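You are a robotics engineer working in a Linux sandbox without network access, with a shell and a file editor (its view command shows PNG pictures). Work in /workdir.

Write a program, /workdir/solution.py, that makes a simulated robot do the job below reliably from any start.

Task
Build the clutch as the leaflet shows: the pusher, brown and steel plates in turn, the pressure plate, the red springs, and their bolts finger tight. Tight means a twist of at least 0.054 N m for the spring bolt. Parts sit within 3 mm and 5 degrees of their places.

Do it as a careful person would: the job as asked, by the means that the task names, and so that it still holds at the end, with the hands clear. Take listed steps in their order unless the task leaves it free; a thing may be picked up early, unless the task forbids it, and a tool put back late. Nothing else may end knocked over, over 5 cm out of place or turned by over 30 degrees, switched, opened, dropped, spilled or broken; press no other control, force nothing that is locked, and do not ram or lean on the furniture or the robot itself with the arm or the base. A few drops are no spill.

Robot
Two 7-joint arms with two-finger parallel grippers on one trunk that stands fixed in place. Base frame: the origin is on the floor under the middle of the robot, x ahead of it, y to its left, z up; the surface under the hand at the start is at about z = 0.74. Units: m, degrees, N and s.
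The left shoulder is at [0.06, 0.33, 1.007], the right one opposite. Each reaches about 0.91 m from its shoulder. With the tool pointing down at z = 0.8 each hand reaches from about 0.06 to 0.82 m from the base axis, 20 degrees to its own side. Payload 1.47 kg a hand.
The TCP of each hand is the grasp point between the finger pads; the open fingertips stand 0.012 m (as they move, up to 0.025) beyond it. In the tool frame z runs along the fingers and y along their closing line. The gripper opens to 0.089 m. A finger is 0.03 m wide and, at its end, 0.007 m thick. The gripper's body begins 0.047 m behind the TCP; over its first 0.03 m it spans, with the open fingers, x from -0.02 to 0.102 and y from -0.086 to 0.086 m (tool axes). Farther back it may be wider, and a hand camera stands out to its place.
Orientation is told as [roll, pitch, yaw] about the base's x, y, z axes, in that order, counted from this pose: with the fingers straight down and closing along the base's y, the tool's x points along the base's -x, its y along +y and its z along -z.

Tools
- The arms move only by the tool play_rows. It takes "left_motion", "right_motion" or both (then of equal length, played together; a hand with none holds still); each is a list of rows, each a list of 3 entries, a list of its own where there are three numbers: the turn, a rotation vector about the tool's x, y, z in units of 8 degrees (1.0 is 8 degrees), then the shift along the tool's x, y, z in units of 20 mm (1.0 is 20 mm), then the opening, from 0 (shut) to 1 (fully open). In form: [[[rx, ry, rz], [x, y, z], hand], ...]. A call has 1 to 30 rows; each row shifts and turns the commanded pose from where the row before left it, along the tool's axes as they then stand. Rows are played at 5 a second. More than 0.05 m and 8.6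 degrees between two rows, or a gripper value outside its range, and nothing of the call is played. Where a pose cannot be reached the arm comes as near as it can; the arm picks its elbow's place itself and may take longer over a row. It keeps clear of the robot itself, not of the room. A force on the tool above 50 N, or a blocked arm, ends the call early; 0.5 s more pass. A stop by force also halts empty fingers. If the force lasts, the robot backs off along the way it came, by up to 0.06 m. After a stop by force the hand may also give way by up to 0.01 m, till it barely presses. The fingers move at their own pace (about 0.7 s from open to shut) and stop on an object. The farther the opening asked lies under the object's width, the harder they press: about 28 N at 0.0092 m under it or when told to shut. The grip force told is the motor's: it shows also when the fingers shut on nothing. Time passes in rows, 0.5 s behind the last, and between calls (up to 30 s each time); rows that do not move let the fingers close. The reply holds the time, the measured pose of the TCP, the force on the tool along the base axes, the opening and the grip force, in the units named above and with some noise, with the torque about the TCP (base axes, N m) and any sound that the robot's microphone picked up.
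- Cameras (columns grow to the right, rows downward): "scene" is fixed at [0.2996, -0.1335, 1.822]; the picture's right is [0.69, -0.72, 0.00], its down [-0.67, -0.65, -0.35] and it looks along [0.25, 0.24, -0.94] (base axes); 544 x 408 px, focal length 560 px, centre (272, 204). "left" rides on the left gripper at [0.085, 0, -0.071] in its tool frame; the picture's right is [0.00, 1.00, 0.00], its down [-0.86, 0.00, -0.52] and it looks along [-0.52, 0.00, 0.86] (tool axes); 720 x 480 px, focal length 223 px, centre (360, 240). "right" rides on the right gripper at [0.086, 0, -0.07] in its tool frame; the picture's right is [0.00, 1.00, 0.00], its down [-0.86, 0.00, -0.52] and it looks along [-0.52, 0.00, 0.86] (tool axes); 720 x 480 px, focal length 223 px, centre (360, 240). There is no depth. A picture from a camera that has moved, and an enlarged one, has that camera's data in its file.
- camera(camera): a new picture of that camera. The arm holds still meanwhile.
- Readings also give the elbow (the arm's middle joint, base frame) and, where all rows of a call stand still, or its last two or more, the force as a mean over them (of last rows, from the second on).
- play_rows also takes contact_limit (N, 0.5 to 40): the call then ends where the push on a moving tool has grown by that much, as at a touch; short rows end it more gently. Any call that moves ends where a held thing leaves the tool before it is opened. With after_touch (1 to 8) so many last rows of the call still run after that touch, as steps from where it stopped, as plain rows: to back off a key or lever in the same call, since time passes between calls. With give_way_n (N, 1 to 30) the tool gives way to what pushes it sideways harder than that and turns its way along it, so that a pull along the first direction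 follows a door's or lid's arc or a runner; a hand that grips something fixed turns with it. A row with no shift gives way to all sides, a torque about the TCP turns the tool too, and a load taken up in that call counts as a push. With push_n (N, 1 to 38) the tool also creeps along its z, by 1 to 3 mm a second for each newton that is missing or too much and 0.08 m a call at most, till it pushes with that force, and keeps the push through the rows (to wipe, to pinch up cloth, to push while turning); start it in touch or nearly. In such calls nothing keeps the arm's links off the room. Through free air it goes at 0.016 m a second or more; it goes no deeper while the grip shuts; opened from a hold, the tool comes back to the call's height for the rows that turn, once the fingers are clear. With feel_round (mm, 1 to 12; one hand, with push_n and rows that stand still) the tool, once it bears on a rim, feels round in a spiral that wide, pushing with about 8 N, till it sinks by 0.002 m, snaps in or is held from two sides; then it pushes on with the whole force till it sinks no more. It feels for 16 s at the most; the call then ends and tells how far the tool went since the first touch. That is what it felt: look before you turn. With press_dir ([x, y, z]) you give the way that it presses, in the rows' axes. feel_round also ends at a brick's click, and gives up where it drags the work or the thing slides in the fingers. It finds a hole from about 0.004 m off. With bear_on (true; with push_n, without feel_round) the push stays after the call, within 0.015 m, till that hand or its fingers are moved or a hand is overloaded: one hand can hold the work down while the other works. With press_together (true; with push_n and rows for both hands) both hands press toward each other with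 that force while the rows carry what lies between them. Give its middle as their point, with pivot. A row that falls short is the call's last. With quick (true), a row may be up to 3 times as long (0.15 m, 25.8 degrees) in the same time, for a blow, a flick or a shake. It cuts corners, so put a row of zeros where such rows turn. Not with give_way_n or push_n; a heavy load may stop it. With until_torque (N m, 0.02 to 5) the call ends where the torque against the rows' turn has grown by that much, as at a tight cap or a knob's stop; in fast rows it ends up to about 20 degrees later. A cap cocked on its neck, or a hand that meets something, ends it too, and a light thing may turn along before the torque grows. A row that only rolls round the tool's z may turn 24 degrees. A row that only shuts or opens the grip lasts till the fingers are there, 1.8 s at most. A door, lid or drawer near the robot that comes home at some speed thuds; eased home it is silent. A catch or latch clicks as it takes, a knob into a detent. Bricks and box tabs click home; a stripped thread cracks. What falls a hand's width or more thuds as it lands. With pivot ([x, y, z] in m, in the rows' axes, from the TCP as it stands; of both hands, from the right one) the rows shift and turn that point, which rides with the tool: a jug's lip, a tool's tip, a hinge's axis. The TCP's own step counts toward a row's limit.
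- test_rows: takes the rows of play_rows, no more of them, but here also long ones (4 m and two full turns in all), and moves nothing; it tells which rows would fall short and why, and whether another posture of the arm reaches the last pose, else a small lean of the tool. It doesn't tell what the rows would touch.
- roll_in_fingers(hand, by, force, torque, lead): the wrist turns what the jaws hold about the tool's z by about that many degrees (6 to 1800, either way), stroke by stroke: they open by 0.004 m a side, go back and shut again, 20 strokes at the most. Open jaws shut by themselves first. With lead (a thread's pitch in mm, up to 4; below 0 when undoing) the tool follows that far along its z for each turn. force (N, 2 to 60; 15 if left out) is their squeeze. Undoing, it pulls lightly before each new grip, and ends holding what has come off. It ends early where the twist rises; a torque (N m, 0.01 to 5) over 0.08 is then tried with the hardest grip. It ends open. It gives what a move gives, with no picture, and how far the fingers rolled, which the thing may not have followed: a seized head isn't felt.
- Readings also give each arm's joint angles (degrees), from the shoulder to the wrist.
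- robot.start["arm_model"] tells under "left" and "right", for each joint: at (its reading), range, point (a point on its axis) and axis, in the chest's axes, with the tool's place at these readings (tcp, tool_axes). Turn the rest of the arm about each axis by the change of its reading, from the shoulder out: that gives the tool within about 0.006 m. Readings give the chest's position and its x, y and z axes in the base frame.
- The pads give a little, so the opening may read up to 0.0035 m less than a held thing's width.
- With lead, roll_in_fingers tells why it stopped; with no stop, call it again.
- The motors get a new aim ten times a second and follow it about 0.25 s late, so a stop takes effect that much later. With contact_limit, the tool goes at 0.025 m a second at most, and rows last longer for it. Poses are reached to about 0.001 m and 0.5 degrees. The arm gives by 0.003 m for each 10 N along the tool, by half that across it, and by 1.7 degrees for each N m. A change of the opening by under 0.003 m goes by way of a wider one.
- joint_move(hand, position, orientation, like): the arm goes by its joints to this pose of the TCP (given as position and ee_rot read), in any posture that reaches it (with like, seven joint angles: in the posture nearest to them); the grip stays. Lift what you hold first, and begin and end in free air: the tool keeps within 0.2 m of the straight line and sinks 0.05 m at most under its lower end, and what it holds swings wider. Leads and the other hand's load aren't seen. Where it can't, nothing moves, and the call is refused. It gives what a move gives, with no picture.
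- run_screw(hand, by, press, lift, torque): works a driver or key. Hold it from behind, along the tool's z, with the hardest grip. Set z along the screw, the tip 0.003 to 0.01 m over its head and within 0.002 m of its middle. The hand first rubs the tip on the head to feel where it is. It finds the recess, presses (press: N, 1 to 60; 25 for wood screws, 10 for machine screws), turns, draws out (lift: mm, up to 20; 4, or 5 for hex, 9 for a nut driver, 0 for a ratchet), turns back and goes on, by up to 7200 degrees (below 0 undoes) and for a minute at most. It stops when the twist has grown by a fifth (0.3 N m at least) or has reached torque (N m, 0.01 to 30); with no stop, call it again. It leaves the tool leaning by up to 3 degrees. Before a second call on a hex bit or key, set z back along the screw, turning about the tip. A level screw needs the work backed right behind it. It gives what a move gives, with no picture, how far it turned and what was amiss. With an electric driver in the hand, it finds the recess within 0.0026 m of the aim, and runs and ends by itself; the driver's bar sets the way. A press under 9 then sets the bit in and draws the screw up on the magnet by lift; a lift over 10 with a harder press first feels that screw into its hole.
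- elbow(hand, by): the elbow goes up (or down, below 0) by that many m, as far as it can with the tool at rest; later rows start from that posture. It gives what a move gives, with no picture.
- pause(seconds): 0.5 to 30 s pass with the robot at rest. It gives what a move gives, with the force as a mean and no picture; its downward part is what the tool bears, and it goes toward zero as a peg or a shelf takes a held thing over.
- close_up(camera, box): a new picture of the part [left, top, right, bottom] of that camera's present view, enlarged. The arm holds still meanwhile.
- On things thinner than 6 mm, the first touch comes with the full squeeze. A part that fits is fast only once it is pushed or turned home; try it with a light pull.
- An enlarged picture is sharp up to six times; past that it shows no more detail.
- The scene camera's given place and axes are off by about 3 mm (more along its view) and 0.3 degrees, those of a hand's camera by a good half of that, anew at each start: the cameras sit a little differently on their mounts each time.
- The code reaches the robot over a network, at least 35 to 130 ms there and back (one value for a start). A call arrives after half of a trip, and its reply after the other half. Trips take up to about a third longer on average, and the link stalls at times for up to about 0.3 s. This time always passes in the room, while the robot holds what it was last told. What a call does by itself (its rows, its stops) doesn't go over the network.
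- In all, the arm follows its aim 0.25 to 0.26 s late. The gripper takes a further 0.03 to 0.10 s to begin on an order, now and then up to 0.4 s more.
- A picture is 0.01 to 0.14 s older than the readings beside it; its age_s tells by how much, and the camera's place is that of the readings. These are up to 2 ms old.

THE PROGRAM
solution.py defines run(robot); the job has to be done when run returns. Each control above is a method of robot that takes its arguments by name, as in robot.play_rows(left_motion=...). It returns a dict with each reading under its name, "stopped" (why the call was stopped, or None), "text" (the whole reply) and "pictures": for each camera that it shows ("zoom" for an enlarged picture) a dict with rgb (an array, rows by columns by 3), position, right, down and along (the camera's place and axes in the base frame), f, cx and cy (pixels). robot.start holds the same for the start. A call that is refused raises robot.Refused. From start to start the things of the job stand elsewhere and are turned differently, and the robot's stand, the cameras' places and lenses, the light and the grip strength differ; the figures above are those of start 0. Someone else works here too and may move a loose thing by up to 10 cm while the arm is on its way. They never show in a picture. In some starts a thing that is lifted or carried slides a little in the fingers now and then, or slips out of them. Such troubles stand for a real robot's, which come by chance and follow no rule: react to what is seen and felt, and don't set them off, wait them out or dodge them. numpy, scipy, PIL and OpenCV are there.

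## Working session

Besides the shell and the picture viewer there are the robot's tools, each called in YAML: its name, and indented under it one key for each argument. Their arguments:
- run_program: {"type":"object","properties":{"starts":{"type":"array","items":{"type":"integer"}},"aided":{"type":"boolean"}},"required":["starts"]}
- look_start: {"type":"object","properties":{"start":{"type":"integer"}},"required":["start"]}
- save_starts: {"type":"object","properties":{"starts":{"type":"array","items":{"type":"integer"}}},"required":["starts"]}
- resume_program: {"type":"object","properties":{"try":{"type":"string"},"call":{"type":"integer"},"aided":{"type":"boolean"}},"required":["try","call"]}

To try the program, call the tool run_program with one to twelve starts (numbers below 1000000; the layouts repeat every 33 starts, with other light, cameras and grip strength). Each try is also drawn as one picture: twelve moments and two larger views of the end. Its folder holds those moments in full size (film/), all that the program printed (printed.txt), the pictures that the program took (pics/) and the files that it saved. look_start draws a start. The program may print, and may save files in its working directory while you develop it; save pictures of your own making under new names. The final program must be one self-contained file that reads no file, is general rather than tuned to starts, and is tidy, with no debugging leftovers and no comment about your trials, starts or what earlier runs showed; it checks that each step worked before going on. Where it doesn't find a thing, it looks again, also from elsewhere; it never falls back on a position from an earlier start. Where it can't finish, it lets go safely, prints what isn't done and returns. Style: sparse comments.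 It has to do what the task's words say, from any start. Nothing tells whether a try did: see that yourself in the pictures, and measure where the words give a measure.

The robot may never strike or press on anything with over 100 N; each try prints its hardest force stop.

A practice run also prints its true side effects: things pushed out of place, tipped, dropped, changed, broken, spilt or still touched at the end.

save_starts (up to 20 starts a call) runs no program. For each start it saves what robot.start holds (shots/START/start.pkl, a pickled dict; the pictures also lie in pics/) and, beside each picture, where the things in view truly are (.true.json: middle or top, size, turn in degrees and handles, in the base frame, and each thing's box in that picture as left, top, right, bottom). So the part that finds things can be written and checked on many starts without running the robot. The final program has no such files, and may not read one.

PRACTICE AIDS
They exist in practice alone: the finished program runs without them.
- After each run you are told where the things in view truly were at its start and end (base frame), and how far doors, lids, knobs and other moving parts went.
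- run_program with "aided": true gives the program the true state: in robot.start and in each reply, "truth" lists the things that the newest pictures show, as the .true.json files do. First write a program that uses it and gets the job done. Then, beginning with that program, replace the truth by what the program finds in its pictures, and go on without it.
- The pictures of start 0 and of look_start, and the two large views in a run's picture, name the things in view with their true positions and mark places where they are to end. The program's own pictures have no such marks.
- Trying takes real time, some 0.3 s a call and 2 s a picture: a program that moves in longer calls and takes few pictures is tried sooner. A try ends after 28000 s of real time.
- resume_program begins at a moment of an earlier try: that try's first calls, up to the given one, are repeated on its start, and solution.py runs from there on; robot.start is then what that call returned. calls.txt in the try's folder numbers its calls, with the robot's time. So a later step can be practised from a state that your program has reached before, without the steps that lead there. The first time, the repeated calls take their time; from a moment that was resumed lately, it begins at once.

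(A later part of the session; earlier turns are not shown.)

```bash
cd /workdir; cat src/a_base.py src/b_shapes.py src/c_vision.py
```

```text
"""Builds the clutch: pusher, brown and steel plates in turn, pressure plate, springs, bolts."""
from dataclasses import dataclass, replace
from functools import partial
from itertools import combinations, product

import cv2
import numpy as np
from scipy.spatial.transform import Rotation

MM = 1e-3
X, Y, Z = np.eye(3)
TABLE = 0.74
TOOL_DOWN = np.diag([-1.0, 1.0, -1.0])
FULLY_OPEN = 0.089
TIP = 25.2 * MM


class Trouble(Exception):
    """A step did not work out."""


# ---------------------------------------------------------------- geometry

def unit(v):
    return v / (np.linalg.norm(v, axis=-1, keepdims=True) + 1e-12)


def wrap(angle, period=360.0):
    return (angle + period / 2) % period - period / 2


def bearing(v):
    return np.degrees(np.arctan2(v[1], v[0]))


def heading(angle):
    a = np.radians(angle)
    return np.stack([np.cos(a), np.sin(a), 0 * a], -1)


def between(a, b):
    return np.degrees(np.arccos(np.clip(unit(a) @ unit(b), -1, 1)))


def spin(rotvec):
    return cv2.Rodrigues(np.asarray(rotvec, float))[0]


def turn(axis, angle):
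    return spin(unit(axis) * np.radians(angle))


def rotvec_of(R):
    return Rotation.from_matrix(R).as_rotvec()


def swing(a, b):
    """The shortest rotation that takes direction a to direction b."""
    axis = np.cross(a, b)
    if np.linalg.norm(axis) < 1e-9:
        axis = np.cross(a, X if abs(a[0]) < 0.9 else Y)
    return turn(axis, between(a, b))


def axes_from(y, z):
    z = unit(z)
    y = unit(y - z * (y @ z))
    return np.stack([np.cross(y, z), y, z], 1)


@dataclass(eq=False)
class Pose:
    p: np.ndarray
    R: np.ndarray

    def __matmul__(self, other):
        return Pose(self.p + self.R @ other.p, self.R @ other.R)

    def inverse(self):
        return Pose(-self.R.T @ self.p, self.R.T)

    def at(self, points):
        return self.p + np.asarray(points) @ self.R.T

    def local(self, points):
        return (np.asarray(points) - self.p) @ self.R

    def shifted(self, by):
        return Pose(self.p + by, self.R)

    def backed(self, by):
        return self.shifted(-by * self.axis)

    def flipped(self, about):
        return Pose(self.at(2 * about), self.R @ turn(X, 180))

    def rolled(self, angle):
        return Pose(self.p, self.R @ turn(Z, angle))

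    @property
    def axis(self):
        return self.R[:, 2]

    @property
    def yaw(self):
        return bearing(self.R[:, 0])

    @property
    def tilt(self):
        return between(self.axis, Z)


def flat(x, y, z, yaw=0.0):
    return Pose(np.array([x, y, z], float), turn(Z, yaw))


def pointing_down(yaw):
    return turn(Z, yaw) @ TOOL_DOWN



# ---------------------------------------------------------------- shapes
# An edge point is [place, tangent, side from which it shows]; drawings are in mm.

def circle(radius, z, count=32, centre=(0, 0), wall=0, face=0):
    out = heading((np.arange(count) + 0.5) * 360 / count)
    return np.stack([radius * out + [*centre, z], np.cross(Z, out), wall * out + face * Z], 1)


def line(a, b, count=3, side=(0, 0, 0)):
    a, b = np.array(a, float), np.array(b, float)
    return np.array([[a + (b - a) * (i + 0.5) / count, unit(b - a), side] for i in range(count)])


def rectangle(x0, x1, y0, y1, z):
    corners = [(x0, y0, z), (x1, y0, z), (x1, y1, z), (x0, y1, z)]
    return np.concatenate([line(a, b, int(np.linalg.norm(np.subtract(a, b)) / 6) + 1)
                           for a, b in zip(corners, corners[1:] + corners[:1])])


def around(count, *edges, first=0):
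    one = np.concatenate(edges)
    return np.concatenate([one @ turn(Z, first + i * 360 / count).T for i in range(count)])


def sector(edges, start, end):
    return edges[(bearing(edges[:, 0].T) - start) % 360 < end - start]


class Shape:
    """Sharp edges, round sides (r, z0, z1) and the cylinders (x, y, r, z0, z1) that hide them.

    A plate's outline repeats after `period` degrees. Each of the `grips` is an end (1 is the top), the width there,
    and from where to where the pads may bear, counted from that end; the first one of an end is its best.
    """

    def __init__(self, name, edges, rounds=(), solids=(), period=None, grips=()):
        self.edges = np.concatenate(edges) * np.array([MM, 1, 1])[:, None]
        self.rounds = np.array(rounds, float).reshape(-1, 3) * MM
        self.solids = np.array([(0, 0, *r) for r in rounds] + list(solids), float).reshape(-1, 5) * MM
        self.name, self.period, self.grips = name, period, grips
        self.length = self.edges[:, 0, 2].max()
        self.middle = Z * (self.edges[:, 0, 2].min() + self.length) / 2
        self.radius = np.linalg.norm(self.edges[:, 0] - self.middle, axis=1).max()

    def outline(self, eye):
        """Edge points and tangents that show from a place given in the shape's frame."""
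        facing = np.einsum("ij,ij->i", self.edges[:, 2], eye - self.edges[:, 0]) >= 0
        points, tangents = [self.edges[facing, 0]], [self.edges[facing, 1]]
        off = np.hypot(eye[0], eye[1])
        for r, z0, z1 in self.rounds[self.rounds[:, 0] < off]:
            sides = r * heading(bearing(eye) + np.array([-1, 1]) * np.degrees(np.arccos(r / off)))
            count = int((z1 - z0) * off / np.linalg.norm(eye) / (1.4 * MM))
            heights = z0 + (z1 - z0) * (np.arange(count) + 0.5) / max(count, 1)
            points.append((sides[:, None] + heights[:, None] * Z).reshape(-1, 3))
            tangents.append(np.tile(Z, (2 * count, 1)))
        points, tangents = np.concatenate(points), np.concatenate(tangents)
        shown = ~self.hides(points, eye)
        return points[shown], tangents[shown]

    def hides(self, points, eye, skin=0.15 * MM):
        x, y, r, z0, z1 = self.solids.T[:, :, None]
        px, py, pz = points[:, 0] - x, points[:, 1] - y, points[:, 2]
        dx, dy, dz = (eye - points).T + 1e-9
        a, b = dx * dx + dy * dy, px * dx + py * dy
        root = np.sqrt(np.maximum(b * b - a * (px * px + py * py - (r - skin) ** 2), 0))
        low, high = (z0 + skin - pz) / dz, (z1 - skin - pz) / dz
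        enter = np.maximum((-b - root) / a, np.minimum(low, high)).clip(0)
        return (enter < np.minimum((-b + root) / a, np.maximum(low, high))).any(0)


FIRST_PLATE, PUSHER_SEAT, SPRING_SEAT, BOLT_SEAT = 43.5, 45.5, 72, 82
SHAFT_TOP, HUB_TOP, WALL_TOP, POST_TOP = 57, 66, 70, 96
POSTS = [tuple(25.46 * heading(45 + 90 * k)[:2]) for k in range(4)]
POST_SOLIDS = [(*p, 5, 42, POST_TOP - 0.6) for p in POSTS]


def post_tops(bolted=()):
    return Shape("posts", [circle(9.5, POST_TOP + 1.6, 32, p) if k in bolted else circle(3, POST_TOP - 0.6, 20, p)
                           for k, p in enumerate(POSTS)], solids=POST_SOLIDS)


HUB = Shape("hub", [circle(3, POST_TOP - 0.6, 20, p) for p in POSTS]
            + [circle(35.85, HUB_TOP, 48), circle(40, HUB_TOP, 48), circle(7.5, SHAFT_TOP, 16)], solids=POST_SOLIDS)
BORE = Shape("bore", [circle(3.7, SHAFT_TOP - 1, 20)])
WALL_EDGES = around(8, sector(circle(61, WALL_TOP - 1, 80), 9, 36))
WALL = Shape("wall", [WALL_EDGES])
BASKET = Shape("basket", [rectangle(-82, 82, -72, 72, 11), WALL_EDGES], solids=[(0, 0, 68, 11, 36), (0, 0, 60, 36, 68)])

BROWN = Shape("brown plate",
              [circle(44.5, 3, 64),
               around(8, sector(circle(54.5, 3, 80), 9, 36), line((60.1, -5, 3), (60.1, 5, 3)),
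                      line((55, 6.35, 3), (59.5, 6.35, 3), 2), line((55, -6.35, 3), (59.5, -6.35, 3), 2))],
              period=45)
STEEL = Shape("steel plate",
              [circle(54.4, 2, 72),
               around(12, sector(circle(44.6, 2, 96), 8, 22), line((42.1, -3.5, 2), (42.1, 3.5, 2)),
                      line((42.4, 4.5, 2), (44.2, 4.5, 2), 1), line((42.4, -4.5, 2), (44.2, -4.5, 2), 1))],
              period=30)
COVER = Shape("pressure plate", [circle(54.5, 3, 56), circle(11, 22.5, 20)] + [circle(5.6, 10.5, 14, p) for p in POSTS],
              solids=[(0, 0, 11, 10, 22.5)], period=90, grips=[(1, 22, 1, 8.5)])

BOLT = Shape("bolt", [circle(2.5, 0.2, 12), circle(9.5, 14, 36), circle(9.5, 15.6, 36), circle(5.2, 23.2, 20)],
             [(2.9, 0.5, 14), (9.5, 14, 15.6), (5.3, 15.6, 23.2)],
             grips=[(1, 11.2, 0, 6.7), (-1, 5.8, 0, 11.5), (1, 19, 7.5, 13)])
PUSHER = Shape("pusher", [circle(3.1, 0.2, 14), circle(8.5, 12, 36), circle(8.5, 20, 36), circle(7.5, 21, 32)],
               [(3.5, 0.6, 12), (8.5, 12, 20)], grips=[(1, 17, 0.5, 6.2), (-1, 7, 0, 10), (1, 17, 1, 11)])
SPRING = Shape("spring", [circle(8.5, 0, 36), circle(8.5, 26, 36), circle(5.75, 0, 24, face=-1), circle(5.75, 26, 24, face=1)],
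               [(8.5, 0, 26)], grips=[(1, 17, 0, 11.5), (-1, 17, 0, 11.5)])

# Blocks are (x0, x1, y0, y1, top) and pegs (x, y, radius, top).
TRAY_BLOCKS = [(-138, 138, -138, 138, 8)] + [(-133, 133, y - 4, y + 4, 20) for y in (-100, -40, 40, 100)]
RACK_BLOCKS = [(-50, 50, -83, 83, 8), (18, 50, -83, 83, 25), (-50, -30, -14, 14, 25)]
RACK_PEGS = [(-10, y, 4.5, 16) for y in (-63, -21, 21, 63)]
LEAFLET_BLOCKS = [(x, 250, -212, 212, 1.8 * (x + 5)) for x in range(0, 150, 5)]
BASE_BLOCKS = [(-82, 82, -72, 72, 12)]
BASKET_PEGS = ([(0, 0, 68, 36), (0, 0, 8.5, HUB_TOP + 1)] + [(*p, 5, POST_TOP) for p in POSTS]
               + [(*r * heading(a)[:2], 2.2, top) for r, top in ((38, HUB_TOP), (58.8, WALL_TOP)) for a in range(0, 360, 3)])
COVER_PEGS = [(0, 0, 52, 12), (0, 0, 11, 23)]
RING_PEGS = [(*51 * heading(a)[:2], 10, 3) for a in range(0, 360, 10)]
TRAY = Shape("tray", [rectangle(*block) for block in TRAY_BLOCKS])
RACK = Shape("rack", [rectangle(*block) for block in RACK_BLOCKS] + [circle(r, z, 8, (x, y)) for x, y, r, z in RACK_PEGS]
             + [circle(3.1, 25, 8, (34, y)) for y in (-62, -21, 21, 62)] + [circle(4, 25, 8, (-40, 0))])

HAND_BOXES = np.array([[[-20, -58, -60], [20, 58, -43]], [[-35, -52, -100], [35, 52, -47]], [[-52, -30, -110], [0, 30, -60]],
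                       [[65, -18, -105], [112, 18, -60]], [[-48, -48, -260], [48, 48, -100]]]) * MM


def finger_boxes(opening):
    """Lower and upper corners, in the tool frame, of the boxes that make up both fingers."""
    boxes = np.array([[[-15, 0, -40], [15, 7, 0]], [[-8, 0, -40], [8, 13.3, -8]], [[-15, 0, -60], [15, 19, -40]]]) * MM
    tip = (np.sqrt(55 ** 2 - (opening / MM / 2 - 9) ** 2) - 29.7) * MM
    boxes = boxes + [0, opening / 2, tip]
    return np.concatenate([boxes, np.sort(boxes * [1, -1, 1], 1)])


def hand_points(*openings):
    """Points over the surface of the hand, with its fingers at each of these openings."""
    clouds = []
    for boxes, spacing in [(finger_boxes(opening), 4 * MM) for opening in openings] + [(HAND_BOXES, 16 * MM)]:
        for low, high in boxes:
            ticks = [np.linspace(a, b, int((b - a) / spacing) + 2) for a, b in zip(low, high)]
            points = np.stack(np.meshgrid(*ticks), -1).reshape(-1, 3)
            clouds.append(points[((points == low) | (points == high)).any(1)])
    return np.concatenate(clouds)

# ---------------------------------------------------------------- pictures

def eye_of(picture):
    u, _, vt = np.linalg.svd(np.stack([picture[k] for k in ("right", "down", "along")], 1))
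    return Pose(np.array(picture["position"], float), u @ vt)


def sample(image, pixels, border=cv2.BORDER_REPLICATE):
    return cv2.remap(image, pixels.astype(np.float32), None, cv2.INTER_LINEAR, borderMode=border)


def disc(radius):
    return cv2.getStructuringElement(cv2.MORPH_ELLIPSE, (2 * int(radius) + 1,) * 2)


def chroma(image):
    logs = np.log(image + 8)
    return logs[..., ::2] - logs[..., 1:2]


def commonest_hue(images):
    hues = np.concatenate([chroma(image[::5, ::5]).reshape(-1, 2) for image in images])
    counts, reds, blues = np.histogram2d(*hues.T, bins=200, range=[[-1, 1]] * 2)
    i, j = np.unravel_index(cv2.GaussianBlur(counts, (0, 0), 1.5).argmax(), counts.shape)
    return np.array([reds[i], blues[j]], np.float32) + 0.005


def tint(image, table_hue, colour):
    """How surely each pixel has a colour, from 0 to 1, judged against the table's own."""
    red, blue = np.moveaxis(chroma(image) - table_hue, -1, 0)
    cold = blue - red
    margin = {"red": red - 0.55, "brown": np.minimum(red - 0.15, 0.6 - red), "cold": cold - 0.17,
              "metal": np.minimum(cold - 0.17, 0.8 - cv2.dilate(cold, disc(4)))}[colour]
    return np.clip(margin / 0.1 + 0.5, 0, 1)


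class View:
    """A picture from the first of the hands (pose, opening) whose fingers may stand in it."""

    def __init__(self, picture, camera, hands, table_hue):
        self.image = cv2.GaussianBlur(np.asarray(picture["rgb"], np.float32), (0, 0), 1.0)
        self.f, self.centre = picture["f"], np.array([picture["cx"], picture["cy"]]) - 0.5
        self.hands, self.table_hue = hands, table_hue
        self.tool = hands[0][0]
        self.eye = self.tool @ camera

    def project(self, points):
        q = self.eye.local(points)
        return self.centre + self.f * q[..., :2] / np.maximum(q[..., 2:], 1e-3)

    def covers(self, points, margin=3):
        uv = self.project(points)
        return ((uv > margin) & (uv < np.array(self.image.shape[1::-1]) - margin - 1)).all(-1)

    def outline(self, shape, pose):
        points, tangents = shape.outline(pose.local(self.eye.p))
        points, tangents = pose.at(points), tangents @ pose.R.T
        shown = self.covers(points)
        for tool, opening in self.hands:
            start = tool.local(points)
            boxes = finger_boxes(opening) + np.array([-1, 1])[:, None] * 0.8 * MM
            t = (boxes[:, :, None] - start) / (tool.local(self.eye.p) - start + 1e-9)
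            shown &= ~(t.min(1).max(-1).clip(0) < t.max(1).min(-1).clip(None, 1)).any(0)
        return points[shown], tangents[shown]

    def patch(self, plane, half, step):
        """The picture as it falls on a plane's x and y, and where it is valid."""
        ticks = np.arange(-round(half / step), round(half / step) + 1) * step
        points = plane.at(np.stack([*np.meshgrid(ticks, ticks), np.zeros((len(ticks),) * 2)], -1))
        shrink = step * self.f / np.linalg.norm(plane.p - self.eye.p)
        image = cv2.GaussianBlur(self.image, (0, 0), 0.4 * shrink) if shrink > 2 else self.image
        return sample(image, self.project(points)), self.covers(points)

    def share(self, colour, points):
        """The share of these points that shows a colour."""
        return float(tint(sample(self.image, self.project(points)[None]), self.table_hue, colour).mean())

    def cast(self, points, plane):
        """Where points appear on a plane, in its x and y."""
        eye, q = plane.local(self.eye.p), plane.local(points)
        return (eye + (q - eye) * eye[2] / (eye[2] - q[..., 2:]))[..., :2]

    def find_edges(self, points, tangents, reach):
        """For each point the pixel of the best edge across it, the normal, and its strength from 0 to 1."""
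        uv = self.project(points)
        along = unit(self.project(points + 1e-4 * tangents) - uv)
        normal = along[:, ::-1] * [-1, 1]
        reach = max(1.5, reach * self.f / self.eye.local(points.mean(0))[2])
        steps = np.arange(-np.ceil(reach) - 1, np.ceil(reach) + 1.1, 0.5)
        path = uv[:, None] + normal[:, None] * steps[:, None]
        rows = [sample(self.image, path + k * along[:, None]) for k in (-1.5, 0, 1.5)]
        profile = sum(rows) / 3
        across = np.linalg.norm(profile[:, 2:] - profile[:, :-2], axis=2)
        lengthwise = np.linalg.norm(rows[2] - rows[0], axis=2)[:, 1:-1] / 3
        steps = steps[1:-1]
        peak = np.zeros_like(across, bool)
        peak[:, 1:-1] = (across[:, 1:-1] >= across[:, :-2]) & (across[:, 1:-1] >= across[:, 2:])
        merit = peak * np.sqrt(np.maximum(across - lengthwise, 0))
        best = (merit * np.exp(-0.7 * (steps / reach) ** 2)).argmax(1).clip(1, len(steps) - 2)
        index = np.arange(len(points))
        a, b, c = (across[index, best + k] for k in (-1, 0, 1))
        shift = steps[best] + 0.25 * np.clip((a - c) / (a - 2 * b + c - 1e-9), -1, 1)
        return uv + normal * shift[:, None], normal, np.clip(merit[index, best] ** 2 / 7, 0, 1)


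def nudged(pose, step, about):
    R = spin(step[3:])
    return Pose(about + step[:3] + R @ (pose.p - about), R @ pose.R)


def fit(views, shape, pose, reaches=(2, 1, 0.6, 0.4), spread=(5, 5, 5, 20, 20, 20), camera=None):
    """Pulls a shape onto the edges in the views.

    reaches are mm; spread tells how far the pose may be off, in mm and degrees along its own axes.
    Given the camera's seat on the tool, that is fitted too and returned beside the pose.
    """
    units = np.array([MM] * 3 + [np.radians(1)] * 3)
    frame = np.kron(np.eye(2), pose.R.T) / (np.array(spread) * units)[:, None]
    prior = np.zeros((12, 12))
    prior[:6, :6] = frame.T @ frame
    prior[6:, 6:] = np.diag((np.array([2, 2, 3.5, 0.25, 0.25, 0.25]) * units) ** -2.0)
    size = 6 if camera is None else 12
    moved = np.zeros(12)
    for reach in np.repeat(reaches, 2) * MM:
        about = pose.at(shape.middle)
        rows, misses, weights = [], [], []
        for view in views:
            points, tangents = view.outline(shape, pose)
            if len(points) < 5:
                continue
            found, normal, strength = view.find_edges(points, tangents, reach)
            q = view.eye.local(points)
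            depth = q[:, 2:]
            push = np.hstack([normal, -(normal * q[:, :2]).sum(1, keepdims=True) / depth])
            world = push @ view.eye.R.T
            rows.append(np.hstack([world, np.cross(points - about, world), -push, -np.cross(q, push)]))
            misses.append(((found - view.project(points)) * normal).sum(1) * depth[:, 0] / view.f)
            weights.append(strength)
        if not rows:
            break
        rows, misses, weights = np.vstack(rows)[:, :size], np.concatenate(misses), np.concatenate(weights)
        step = np.zeros(size)
        for scale in np.array([0.7, 0.5, 0.35, 0.35]) * reach:
            w = weights / (1 + ((misses - rows @ step) / scale) ** 2) / (0.5 * MM) ** 2
            step = np.linalg.solve((rows.T * w) @ rows + prior[:size, :size],
                                   rows.T @ (w * misses) - (prior @ moved)[:size])
        moved[:size] += step
        pose = nudged(pose, step[:6], about)
        if camera is not None:
            camera = camera @ Pose(step[6:9], spin(step[9:]))
            for view in views:
                view.eye = view.tool @ camera
    return pose if camera is None else (pose, camera)


def support(views, shape, pose, within=0.35 * MM):
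    """The share of a shape's edge points that lie on edges in the views."""
    votes = []
    for view in views:
        points, tangents = view.outline(shape, pose)
        if len(points) >= 5:
            found, _, strength = view.find_edges(points, tangents, within)
            pixels = max(0.8, within * view.f / view.eye.local(pose.p)[2])
            votes.append(strength * np.exp(-(np.linalg.norm(found - view.project(points), axis=1) / pixels) ** 2))
    return float(np.concatenate(votes).mean()) if votes else 0.0


def edge_field(image):
    """Edge directions as doubled angles, weak and strong edges counting nearly alike."""
    image = np.atleast_3d(image).astype(np.float32)
    gx, gy = (np.atleast_3d(cv2.Sobel(image, cv2.CV_32F, *d)) / 8 for d in ((1, 0), (0, 1)))
    field = np.dstack([(gx * gx - gy * gy).sum(2), 2 * (gx * gy).sum(2)])
    power = np.linalg.norm(field, axis=2, keepdims=True) + 1e-6
    return cv2.GaussianBlur(field / power / (1 + 9 / np.sqrt(power)), (0, 0), 0.8)


def correlate(field, spots, along, step):
    """How well edge points with these tangents meet the field, summed, for each shift."""
    cells = np.round(spots / step).astype(int)
    half = np.abs(cells).max()
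    kernel = np.zeros((2 * half + 1, 2 * half + 1, 2), np.float32)
    np.add.at(kernel, (cells[:, 1] + half, cells[:, 0] + half),
              np.stack([along[:, 1] ** 2 - along[:, 0] ** 2, -2 * along[:, 0] * along[:, 1]], 1))
    return cv2.matchTemplate(cv2.copyMakeBorder(field, *[half] * 4, cv2.BORDER_CONSTANT), kernel, cv2.TM_CCORR)


def match(field, view, shape, pose, plane, step):
    """How well a shape's outline meets the field for each shift along the plane."""
    points, tangents = shape.outline(pose.local(view.eye.p))
    points = pose.at(points)
    spots = view.cast(points, plane)
    along = unit(view.cast(points + 1e-4 * tangents @ pose.R.T, plane) - spots)
    return correlate(field, spots, along, step) / len(points)


def directions(count):
    k = np.arange(count) + 0.5
    z = 1 - 2 * k / count
    return heading(k * 137.508) * np.sqrt(1 - z * z)[:, None] + z[:, None] * Z


def scan(views, shape, turns, centre, span, step):
    """For each turn, the score and pose of the best place for a shape's middle within span (mm) of centre."""
    counts = np.round(np.array(span) * MM / (1.6 * step))
    places = centre + 1.6 * step * np.stack(np.meshgrid(*[np.arange(-n, n + 1) for n in counts]), -1).reshape(-1, 3)
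    looks = []
    for view in views:
        plane = Pose(centre, swing(Z, unit(view.eye.p - centre)))
        spots = view.cast(places, plane)
        image, valid = view.patch(plane, np.abs(spots).max() + 1.1 * shape.radius + 2 * step, step)
        if shape is SPRING:
            image = 150 * cv2.morphologyEx(tint(image, view.table_hue, "red"), cv2.MORPH_CLOSE, disc(3))
        cells = np.round(spots / step).astype(int) + len(image) // 2
        looks.append((view, plane, edge_field(image) * valid[..., None], cells[:, 1] * len(image) + cells[:, 0]))
    for R in turns:
        pose = Pose(centre - R @ shape.middle, R)
        scores = sum(match(field, view, shape, pose, plane, step).ravel()[cells] for view, plane, field, cells in looks)
        yield scores.max(), pose.shifted(places[scores.argmax()] - centre)


def distinct(scored, count):
    """The best few poses that are not alike."""
    best = []
    for _, pose in sorted(scored, key=lambda option: -option[0]):
        if len(best) < count and all(between(pose.axis, other.axis) > 22 or np.linalg.norm(pose.p - other.p) > 0.025
                                     for other in best):
            best.append(pose)
    return best


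def search(views, shape, turns, centre, span, step=0.7 * MM):
    return distinct(scan(views, shape, turns, centre, span, step), 1)[0]


def part_turns(shape):
    return [swing(Z, axis) for axis in directions(260) if shape is not SPRING or axis[2] > 0]


def refine(views, shape, pose, tilt=20):
    """A shape with the fitted pose and support that a rough pose leads to."""
    if shape.period:
        turns = [pose.rolled(yaw).R for yaw in range(0, shape.period, 3)]
        pose = search(views, shape, turns, pose.at(shape.middle), (2, 2, 4), 1.0 * MM)
        pose = fit(views, shape, pose, (2.5, 1.5, 1, 0.5), (3, 3, 5, 4, 4, 3))
    else:
        pose = fit(views, shape, pose, (2, 1.2, 0.8, 0.5, 0.3), (5, 5, 5, tilt, tilt, 1))
    return support(views, shape, pose), shape, pose


def best_of(found):
    return max(found, key=lambda option: option[0], default=(0, None, None))


def recognise_part(views, shapes, centre):
    """The small part that best explains the views: its support, shape and pose."""
    found, span = [], (10, 10, 14)
    for shape in shapes:
        guesses = distinct(scan(views, shape, part_turns(shape), centre, span, 0.7 * MM), 3)
        found += [refine(views, shape, pose) for pose in guesses]
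        for R in (np.eye(3), turn(X, 180)):
            agreement, _, pose = refine(views, shape, search(views, shape, [R], centre, span), tilt=0.01)
            found.append((agreement + 0.04, shape, pose))
    return best_of(found)


def recognise_plate(views, shape, centre, normal):
    """A plate's support, shape and pose."""
    leans = [swing(Z, axis) for axis in directions(1000) if axis @ normal > 0.88]
    return best_of([refine(views, shape, search(views, shape, turns, centre, (10, 10, 16), 1.2 * MM))
                    for turns in ([swing(Z, normal)], leans)])


def recognise_fallen(views, shape, basket, stack):
    """The support, shape and pose of a part that lies on the basket or leans on it."""
    scored = []
    if shape.period:
        for radius, levels in ((0, (75, 97)), (30, (75, 97)), (60, (50, 75)), (90, (25, 50))):
            for out in heading(np.linspace(0, 360, radius // 5 + 1, endpoint=False)):
                turns = [swing(Z, axis) for axis in directions(900)
                         if axis[2] > 0.9 - radius / 150 and abs(np.cross(axis, out)[2]) < 0.4 and axis @ out > -0.4]
                for level in levels:
                    scored += scan(views, shape, turns, basket.p + (radius * out + level * Z) * MM, (17, 17, 13), 1.8 * MM)
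        scored = [(score, pose) for score, pose in scored if np.linalg.norm(basket.local(pose.p) / MM - (stack - 8) * Z) > 11]
    else:
        for x, y in product(range(-45, 46, 30), repeat=2):
            scored += scan(views, shape, part_turns(shape), basket.at(np.array([x, y, stack + 13]) * MM), (16, 16, 14), 0.8 * MM)
        scored = [(score, pose) for score, pose in scored
                  if np.linalg.norm(basket.local(pose.at(shape.middle))[:2] / MM - POSTS, axis=1).min() > 8]
    return best_of([refine(views, shape, pose) for pose in distinct(scored, 10)])
```

```bash
cd /workdir; cat src/d_arms.py src/e_survey.py src/f_grasps.py
```

```text
# ---------------------------------------------------------------- arms

TRAVEL_HEIGHT = TABLE + 0.18
FINGER_GAP = 3.5 * MM


@dataclass(eq=False)
class Load:
    """What a hand holds: its pose in the tool's frame, its width there, and by which end."""
    shape: Shape
    pose: Pose
    width: float
    end: int

    @property
    def body(self):
        return self.pose.at(np.r_[self.shape.edges[:, 0], [0 * Z]])


class Arm:
    """One arm with its gripper and camera; `latest` holds the readings that both arms share."""

    def __init__(self, robot, name, latest):
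        self.robot, self.name, self.latest = robot, name, latest
        self.side = 1 if name == "left" else -1
        self.shoulder = np.array(latest["chest position"]) + [0.06, 0.33 * self.side, 0]
        self.rest = Pose(self.shoulder + [0.3, 0.07 * self.side, 0.07], pointing_down(170 * self.side))
        self.opening = FULLY_OPEN
        self.lens = robot.start["pictures"][name]
        self.camera = self.pose.inverse() @ eye_of(self.lens)
        self.other = self.load = self.table_hue = None

    @property
    def pose(self):
        R = Rotation.from_euler("xyz", self.latest[f"{self.name}_ee_rot"], degrees=True).as_matrix()
        return Pose(np.array(self.latest[f"{self.name}_position"]), R @ TOOL_DOWN)

    @property
    def width(self):
        return self.latest[f"{self.name}_grip_width"]

    def call(self, tool, **arguments):
        try:
            reply = getattr(self.robot, tool)(**arguments)
        except self.robot.Refused as refusal:
            raise Trouble(f"{tool} was refused: {refusal}") from refusal
        self.latest.update(reply)
        return reply

    def outward(self, point):
        return bearing(point - self.shoulder)

    def facing(self, point, lean=0):
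        """The tool's turn with the camera outward and the fingers leaning that way."""
        return pointing_down(self.outward(point) + 180) @ turn(Y, lean)

    def stretch(self, pose):
        """The distance from shoulder to wrist that a pose asks for."""
        d = pose.local(self.shoulder) + 0.247 * Z
        return np.hypot(np.hypot(d[0], d[1]) - 0.076, d[2])

    def posture(self, pose):
        """The tool's swing out of the vertical, and its yaw counted from the camera facing outward."""
        S = swing(-Z, pose.axis)
        return rotvec_of(S), wrap(bearing((S.T @ pose.R @ TOOL_DOWN)[:, 0]) - self.outward(pose.p) - 180)

    def effort(self, pose):
        """How awkward a pose is for the arm; infinite if it is out of range."""
        stretch, (lean, yaw) = self.stretch(pose), self.posture(pose)
        backward = max(0, -pose.axis @ heading(self.outward(pose.p)))
        if not 0.24 < stretch < 0.63 or abs(yaw) > 135 or backward > 0.6:
            return np.inf
        return (yaw / 100) ** 2 + 0.8 * lean @ lean + 4 * backward ** 2 + (max(0, stretch - 0.55) / 0.08) ** 2

    def route(self, targets, step, turn_step, ease=False):
        """Poses from here through the targets, never rolling the wrist through its stop."""
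        poses = [self.pose]
        for end in targets:
            start = poses[-1]
            (s0, y0), (s1, y1) = self.posture(start), self.posture(end)
            y0, y1 = y0 + self.outward(start.p) + 180, y1 + self.outward(end.p) + 180
            turned = np.hypot(np.degrees(np.linalg.norm(s1 - s0)), y1 - y0)
            count = int(max(np.linalg.norm(end.p - start.p) / step, turned / turn_step)) + 1
            shares = np.arange(1, count + 1) / count
            if ease and end is targets[-1]:
                shares = np.r_[shares[:-1], 1 - np.array([0.4, 0.1, 0, 0]) / count]
            poses += [Pose(start.p + (end.p - start.p) * t, spin(s0 + (s1 - s0) * t) @ pointing_down(y0 + (y1 - y0) * t))
                      for t in shares]
        return [a.inverse() @ b for a, b in zip(poses, poses[1:])]

    def rows(self, steps):
        return {f"{self.name}_motion": [[(np.degrees(rotvec_of(s.R)) / 8).tolist(), (s.p / 0.02).tolist(),
                                         float(self.opening / FULLY_OPEN)] for s in steps]}

    def play(self, steps, **options):
        """Plays steps in the tool's frame; False if a contact limit ended them."""
        for first in range(0, len(steps), 30):
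            stopped = self.call("play_rows", **self.rows(steps[first:first + 30]), **options)["stopped"]
            if self.load and self.width < self.load.width - max(2.5 * MM, 0.4 * self.load.width):
                lost, self.load = self.load, None
                raise Trouble(f"the {lost.shape.name} left the {self.name} hand")
            if stopped and not options:
                raise Trouble(stopped)
            if stopped:
                return False
        return True

    def is_at(self, pose):
        error = self.pose.inverse() @ pose
        return np.linalg.norm(error.p) < 5 * MM and np.linalg.norm(rotvec_of(error.R)) < np.radians(3)

    def move(self, *targets):
        self.play(self.route(targets, 0.022 if self.load else 0.035, 7.5, ease=True))

    def jump(self, pose):
        """Goes to a pose by the joints, into the arm's natural posture."""
        angles = Rotation.from_matrix(pose.R @ TOOL_DOWN).as_euler("xyz", degrees=True)
        like = [-self.side * self.outward(pose.p), -30, 0, 125, 0, 85, self.side * self.posture(pose)[1]]
        self.call("joint_move", hand=self.name, position=pose.p.tolist(), orientation=angles.tolist(), like=like)

    def way_up(self, pose):
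        """From a pose straight up, then to travel height, clear of the leaflet and well within reach."""
        height = TRAVEL_HEIGHT + (max(0, -(self.load.body @ pose.R[2]).min() - 0.045) if self.load else 0)
        if pose.p[2] >= height:
            return [pose]
        top = pose.shifted(Z * (height - pose.p[2]))
        back = max(0, self.stretch(top) - 0.6, top.p[0] - 0.72)
        return [pose.shifted(Z * min(0.04, top.p[2] - pose.p[2])), top.shifted(-back * heading(self.outward(pose.p)))]

    def way_to(self, target):
        return self.way_up(self.pose) + self.way_up(target)[::-1] + [target.shifted(0)]

    def would_reach(self, target):
        reply = self.robot.test_rows(**self.rows(self.route(self.way_to(target), 0.15, 30)[:30]))
        return not any("fall short" in key for key in reply)

    def travel(self, target):
        self.move(*self.way_to(target))
        if not self.is_at(target):
            self.move(*self.way_up(self.pose))
            self.jump(self.rest)
            self.move(*self.way_to(target))
        if not self.is_at(target):
            raise Trouble(f"the {self.name} hand cannot get where it should")

    def park(self):
        if not self.is_at(self.rest):
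            if self.pose.p[2] < TRAVEL_HEIGHT + 0.08 or self.pose.tilt < 170:
                self.move(*self.way_up(self.pose), self.rest)
            self.jump(self.rest)

    def settle(self, target, within=0.4 * MM, tries=8):
        """Creeps up on a nearby pose against the joints' friction."""
        if not self.is_at(target):
            self.move(target)
        if not self.is_at(target):
            raise Trouble(f"the {self.name} hand cannot get where it should")
        for attempt in range(tries):
            error = self.pose.inverse() @ target
            twist = rotvec_of(error.R)
            twisted = np.degrees(np.linalg.norm(twist)) > 0.6
            if np.linalg.norm(error.p * [1, 1, 0.6]) < within * (1 + attempt / tries) and not twisted:
                return
            gain = 0.45 if np.linalg.norm(error.p) < 1.5 * MM else 0.85
            self.play([Pose(gain * error.p, spin(0.7 * twist * twisted))])

    def slide(self, end, way, stride=5 * MM, limit=4):
        """Goes along a line in short strokes, steering back onto it after each; returns how far it fell short."""
        for _ in range(int(np.linalg.norm(end.p - self.pose.p) / stride) + 4):
            here = self.pose
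            left = (end.p - here.p) @ way
            step = way * min(left, stride) + 0.6 * (end.p - here.p - left * way)
            if left < 0.6 * MM or not self.play([Pose(here.R.T @ step, np.eye(3))], contact_limit=limit):
                break
        return (end.p - self.pose.p) @ way

    def withdraw(self, way, distance):
        if self.slide(self.pose.shifted(way * distance), way, 12 * MM, 15) > 3 * MM:
            raise Trouble(f"the {self.name} hand is caught")

    def grip(self, opening):
        self.opening = opening
        self.play([flat(0, 0, 0)] * 2)

    def take(self, shape, pose, width, end):
        """Shuts the fingers on a part that is at this pose."""
        self.grip(0)
        if abs(self.width - width + 0.8 * MM) > 2 * MM if end else self.width < 4 * MM:
            self.grip(width + 2 * FINGER_GAP)
            self.withdraw(-self.pose.axis, 0.015)
            raise Trouble(f"the fingers did not shut on the {shape.name}")
        self.load = load_of(shape, self.pose.inverse() @ pose, width if end else self.width, end)

    def release(self, gap):
        width, self.load = self.load.width, None
        self.grip(width + gap)

    def picture(self, box):
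        picture = self.call("close_up", camera=self.name, box=[float(v) for v in box])["pictures"]["zoom"]
        return View(picture, self.camera, [(arm.pose, arm.width) for arm in (self, self.other)], self.table_hue)

    def look(self, point, radius):
        """An enlarged picture of what lies within radius of a point."""
        q = (self.pose @ self.camera).local(point)
        size = np.array(self.lens["rgb"].shape[1::-1])
        middle = self.lens["f"] * q[:2] / q[2] + [self.lens["cx"], self.lens["cy"]]
        half = np.clip(self.lens["f"] * radius * (q @ q) / q[2] ** 3, size[1] / 12, size[1] / 2) * size / size[1]
        middle = np.clip(middle, half, size - half)
        return self.picture(np.r_[middle - half, middle + half])


# ---------------------------------------------------------------- survey of the table
# A stencil gives the distance in mm from a thing's outline, below zero inside it.

def ring_stencil(x, y):
    return np.abs(np.hypot(x, y) - 49.5) - 5


def disc_stencil(radius):
    return lambda x, y: np.hypot(x, y) - radius


def block_stencil(x0, x1, y0, y1, *_):
    return lambda x, y: np.maximum(np.maximum(x0 - x, x - x1), np.maximum(y0 - y, y - y1))


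def leaflet_stencil(x, y):
    return np.where(x < 20, block_stencil(0, 99, -210, 210)(x, y), 99)


@dataclass(eq=False)
class Loose:
    """A part on the table: the shapes it may have, about where its middle is, and its pose once known."""
    shapes: list
    place: np.ndarray
    pose: Pose = None


class Survey:
    """Where things are, from their colour and outline in views from high above."""
    STEP = 2 * MM
    XS, YS = np.arange(0.27, 0.97, STEP), np.arange(-0.5, 0.64, STEP)

    def __init__(self, views):
        self.views = views
        self.weights = [np.ones(view.image.shape[:2], np.float32) for view in views]
        self.leaflets = [pose for _, pose in self.by_colour("cold", leaflet_stencil, 220, [0], range(-30, 31, 3), 0.6)]
        for pose in self.leaflets:
            self.blank(pose, [(x, y, z) for x, z in ((-4, 0), (150, 270), (250, 0)) for y in (-225, 225)])
        self.basket = self.find_basket()
        self.trays = self.by_edges(TRAY, range(0, 180, 2), 2)
        self.loose = []
        for shape, colour, stencil in ((COVER, "metal", disc_stencil(54.5)), (BROWN, "brown", ring_stencil),
                                       (STEEL, "metal", ring_stencil)):
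            for _, pose in self.by_colour(colour, stencil, 56, [3, 13, 23], least=0.7 if shape is COVER else 0.3):
                self.loose.append(Loose([shape], pose.p))
                self.blank(pose, np.r_[circle(63, -3)[:, 0], circle(63, 3)[:, 0]])
        self.racks = self.by_edges(RACK, range(0, 360, 4), 1)
        heights = np.full((len(self.YS), len(self.XS)), 15.0)
        for poses, block, height in ((self.trays, TRAY_BLOCKS[0], 22), (self.racks, RACK_BLOCKS[0], 27),
                                     ([self.basket], BASE_BLOCKS[0], 23)):
            for pose in poses:
                heights[block_stencil(*block)(*(pose.local(self.grid(0)) / MM).T[:2]).T < 0] = height
        self.faint = []
        for shapes, colour in (([SPRING], "red"), ([BOLT, PUSHER], "metal")):
            for score, pose in self.by_colour(colour, disc_stencil(8), 20, [heights], least=0.12, rim=(9, 16), strict=1.6):
                if abs(pose.p[1] - self.basket.p[1]) < 0.41:
                    (self.loose if score > 0.3 else self.faint).append(Loose(shapes, pose.p))
        self.loose.sort(key=lambda part: np.linalg.norm(part.place - self.basket.p))
        self.views = self.weights = None

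    def grid(self, height):
        return np.stack(np.broadcast_arrays(self.XS, self.YS[:, None], TABLE + height * MM), -1)

    def mosaic(self, layers, height, after=np.atleast_3d):
        """The mean of one layer per view as they fall on a level."""
        total = count = 0
        points = self.grid(height)
        for view, layer, weight in zip(self.views, layers, self.weights):
            pixels = view.project(points)
            share = sample(weight, pixels, cv2.BORDER_CONSTANT)[..., None]
            total, count = total + share * after(sample(layer, pixels)), count + share
        return total / np.maximum(count, 0.5)

    def peaks(self, trials, least, apart):
        """Scores and poses at the peaks of trials (scores, height, yaw), at least `apart` mm from each other."""
        best, heights, yaws = np.zeros((3, len(self.YS), len(self.XS)), np.float32)
        for scores, height, yaw in trials:
            better = scores > best
            for kept, new in ((best, scores), (heights, height), (yaws, yaw)):
                np.copyto(kept, new, where=better)
        found = []
        while best.max() > least:
            i, j = np.unravel_index(best.argmax(), best.shape)
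            found.append((best[i, j], flat(self.XS[j], self.YS[i], TABLE + heights[i, j] * MM, yaws[i, j])))
            cv2.circle(best, (int(j), int(i)), int(apart * MM / self.STEP), 0, -1)
        return found

    def by_colour(self, colour, stencil, size, heights, yaws=(0,), least=0.4, rim=(1, 10), strict=1.0):
        """Scores and poses at which a stencil of that radius holds the colour and its rim does not, best first."""
        masks = [tint(view.image, view.table_hue, colour) for view in self.views]
        ticks = np.arange(-((size + rim[1]) // 2), (size + rim[1]) // 2 + 1) * 2.0
        grid = np.stack(np.broadcast_arrays(ticks, ticks[:, None], 0), -1)

        def trials():
            for height in heights:
                mosaic = self.mosaic(masks, height)
                for yaw in yaws:
                    distance = stencil(*np.moveaxis(grid @ turn(Z, yaw), -1, 0)[:2])
                    inside, outside = distance < 0, (distance > rim[0]) & (distance < rim[1])
                    kernel = np.float32(inside / inside.sum() - strict * outside / outside.sum())
                    yield cv2.filter2D(mosaic, -1, kernel, borderType=cv2.BORDER_CONSTANT), height, yaw
        return self.peaks(trials(), least, size)

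    def by_edges(self, shape, yaws, count):
        """Poses of things on the table whose flat tops meet the edges in the views."""
        points, tangents = shape.edges[:, 0], shape.edges[:, 1]
        levels = [(cv2.pyrDown(self.mosaic([view.image for view in self.views], z / MM, edge_field)), points[:, 2] == z)
                  for z in np.unique(points[:, 2])]

        def trials():
            for yaw in yaws:
                R = turn(Z, yaw).T[:, :2]
                scores = sum(correlate(field, points[on] @ R, tangents[on] @ R, 2 * self.STEP) for field, on in levels)
                yield cv2.pyrUp(scores / len(points))[:len(self.YS), :len(self.XS)], 0, yaw
        return [self.refined(shape, pose) for _, pose in self.peaks(trials(), 0.1, shape.radius / MM)[:count]]

    def refined(self, shape, pose):
        views = [view for view in self.views if view.covers(pose.p, -50)]
        return fit(views, shape, pose, (4, 3, 2, 1.3), (5, 5, 0.01, 0.01, 0.01, 3))

    def find_basket(self):
        found = []
        for _, rough in self.by_colour("cold", block_stencil(*BASE_BLOCKS[0]), 112, [12], range(0, 180, 5), 0.3)[:3]:
            views = [view for view in self.views if view.covers(rough.p, -50)]
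            turns = [turn(Z, rough.yaw + off) for off in range(-8, 9, 2)]
            pose = search(views, BASKET, turns, np.r_[rough.p[:2], TABLE] + BASKET.middle, (24, 24, 0), 1.4 * MM)
            pose = self.refined(BASKET, pose)
            found.append((support(views, WALL, pose, 1.2 * MM), BASKET, pose))
        agreement, _, pose = best_of(found)
        if agreement < 0.3:
            raise Trouble("the basket is not in sight")
        self.blank(pose, np.r_[circle(72, 10), circle(72, 38), circle(64, 73), circle(38, 108)][:, 0])
        return pose

    def blank(self, pose, points):
        """Leaves what lies within the hull of a thing's points (mm) out of later searches."""
        for view, weight in zip(self.views, self.weights):
            corners = view.project(pose.at(np.array(points) * MM)).clip(-1e4, 1e4)
            cv2.fillConvexPoly(weight, cv2.convexHull(corners.astype(np.int32)), 0)


# ---------------------------------------------------------------- free space and grasps

class Relief:
    """Heights over the table around a place, grown sideways by several margins."""
    MARGINS = {0: 7.0, 1: 4.0, 2: 2.2, 3: 1.2, 5: 0.5, 8: 0.15, 12: 0.0}
    HALF = 500

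    def __init__(self, focus, things):
        self.corner = focus[:2] - self.HALF * MM
        outlines = []
        for pose, blocks, pegs in things:
            outlines += [pose.at(np.array([(x, y, top) for x in (x0, x1) for y in (y0, y1)]) * MM)
                         for x0, x1, y0, y1, top in blocks]
            outlines += [pose.at(circle(r, top, 24, (x, y))[:, 0] * MM) for x, y, r, top in pegs]
        heights = np.zeros((2 * self.HALF,) * 2, np.uint16)
        for outline in sorted(outlines, key=lambda points: points[:, 2].max()):
            top = max(0, round((outline[:, 2].max() - TABLE) / MM))
            cv2.fillConvexPoly(heights, cv2.convexHull(self.cells(outline)), top)
        self.maps = {margin: cv2.dilate(heights, disc(margin)) for margin in self.MARGINS}

    def cells(self, points):
        return np.round((points[:, :2] - self.corner) / MM).astype(np.int32).clip(0, 2 * self.HALF - 1)

    def ground(self, points):
        """The points, set down on what lies under them."""
        x, y = self.cells(points).T
        return np.c_[points[:, :2], TABLE + self.maps[0][y, x] * MM]

    def risk(self, points):
        """0 where all points are well clear, more the closer they come, infinite if they touch."""
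        x, y = self.cells(points).T
        above, risk = (points[:, 2] - TABLE) / MM, np.inf
        for margin, heights in self.maps.items():
            if (above < heights[y, x] + 1 + 0.15 * margin).any():
                break
            risk = self.MARGINS[margin]
        return risk


@dataclass(eq=False)
class Grasp:
    """A tool pose and the width between the pads; end is 0 for a hold that only serves to move a part elsewhere."""
    tool: Pose
    width: float
    cost: float = 0.0
    end: int = 1


def end_face(shape, pose, end):
    """The frame at one end of a part, its z pointing away from the part."""
    pose = pose if end > 0 else pose.flipped(shape.middle)
    return pose.shifted(shape.length * pose.axis)


def end_grasp(depth, pitch=0.0, offset=15):
    """The tool in an end's frame, the pads' deepest corner `depth` mm down and `offset` mm beside the axis."""
    side, R = np.copysign(1, pitch), TOOL_DOWN @ turn(Y, pitch)
    return Pose(np.array([side * offset, 0, -depth]) * MM - R @ [-15 * MM * side, 0, TIP], R)


def end_grasps(shape, pose, pitches):
    """Ways to hold a part across its axis at one end."""
    for (end, width, start, depth), pitch, offset in product(shape.grips, pitches, (15, 10, 6, 2.5, 0, -2.5, -5)):
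        tool = end_grasp(depth, pitch, offset)
        x, _, z = tool.local(np.arange(-depth + 0.25, -start, 0.5)[:, None] * Z * MM).T / MM
        inside = np.minimum(15 - np.abs(x), TIP / MM - z)
        contact = 0.5 * (inside > 1.5).sum()
        cost = 0.4 * max(0, 6 - contact) + 0.3 * max(0, 6 - inside.max()) + abs(pitch) / 90 + abs(x.mean()) / 40
        face = end_face(shape, pose, end)
        for roll in range(0, 360, 15) if contact >= 3 else ():
            yield Grasp(face.rolled(roll) @ tool, width * MM, cost, end)


def rough_grasps(shape, pose):
    """Ways to take a small part from above, best along or across its axis."""
    middle, body = pose.at(shape.middle), pose.at(shape.edges[:, 0])
    for off, lean, offset, depth in product(range(0, 360, 15), (0, 25, -25), (0, 10, -10), (5, 2)):
        R = pointing_down(bearing(pose.axis) + off) @ turn(Y, lean)
        tool = Pose(middle + R @ [offset * MM, 0, depth * MM - TIP], R)
        across = tool.local(body)[:, 1]
        askew = abs(np.sin(np.radians(2 * off)) * np.sin(np.radians(pose.tilt)))
        if askew < 0.6:
            yield Grasp(tool.shifted(R[:, 1] * (across.max() + across.min()) / 2), round(np.ptp(across), 3),
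                        3 * askew + abs(offset) / 15 + (5 - depth) / 3, 0)


def ring_grasps(shape, pose):
    """Ways to hold a ring across a tab or tooth, the deeper the better."""
    radius, width = (51.05, 18.3) if shape is BROWN else (47.8, 13.4)
    pitches = (0, 20, -20, 40, -40) if pose.tilt > 15 else (0,)
    for angle, side, depth, pitch in product(np.arange(0, 360, 1.5 * len(pitches)), (90, -90), (9.5, 6, 2.2, -1.2), pitches):
        off, R = abs(wrap(angle, shape.period)), pointing_down(angle + side) @ turn(Y, pitch)
        if off <= 16.5 and (depth > 3 or not pitch):
            tool = Pose((heading(angle) * radius - depth * Z) * MM - R @ (TIP * Z), R)
            yield Grasp(pose @ tool, width * MM, (off / 13) ** 4 + (9.5 - depth) / 3, int(not pitch))


def grasps(shape, pose):
    if shape is COVER:
        found = list(end_grasps(shape, pose, (0.0, 15, -15, 30, -30) if pose.tilt > 15 else (0.0,)))
    elif shape.period:
        found = ring_grasps(shape, pose)
    else:
        pitches = np.outer([0.0, 10, 20, 30, 40, 55, 70, 80, 90], [1, -1]).ravel()
        found = [*end_grasps(shape, pose, pitches), *rough_grasps(shape, pose)]
    return [grasp for grasp in found if grasp.tool.tilt > 119]


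def load_of(shape, held, width, end):
    """A part as it comes to lie between the pads; a spring's held end counts as its top."""
    if end and not shape.period:
        if shape is SPRING and end < 0:
            held, end = held.flipped(shape.middle), 1
        R = axes_from(Y, held.axis * [1, 0, 1])
        held = Pose(held.at(shape.middle) * [1, 0, 1] - R @ shape.middle, R)
    return Load(shape, held, width, end)


def can_place(load):
    """Whether a part can go to its seat as it is held."""
    shape, held = load.shape, load.pose
    pitch = np.degrees(np.arctan2(held.axis[0], -held.axis[2]))
    if load.end < 1 or shape is BOLT and load.width > 15 * MM:
        return False
    if shape is COVER:
        return held.tilt > 174 and np.linalg.norm(held.p[:2]) < 5 * MM and abs(wrap(held.yaw - 45, 90)) < 7
    if shape.period:
        return held.tilt > 174
    if shape is PUSHER:
        return abs(pitch) < 4 and abs(held.p[0]) < 3 * MM and held.p[2] > TIP + 13.3 * MM
    return -16 < pitch < 42
```

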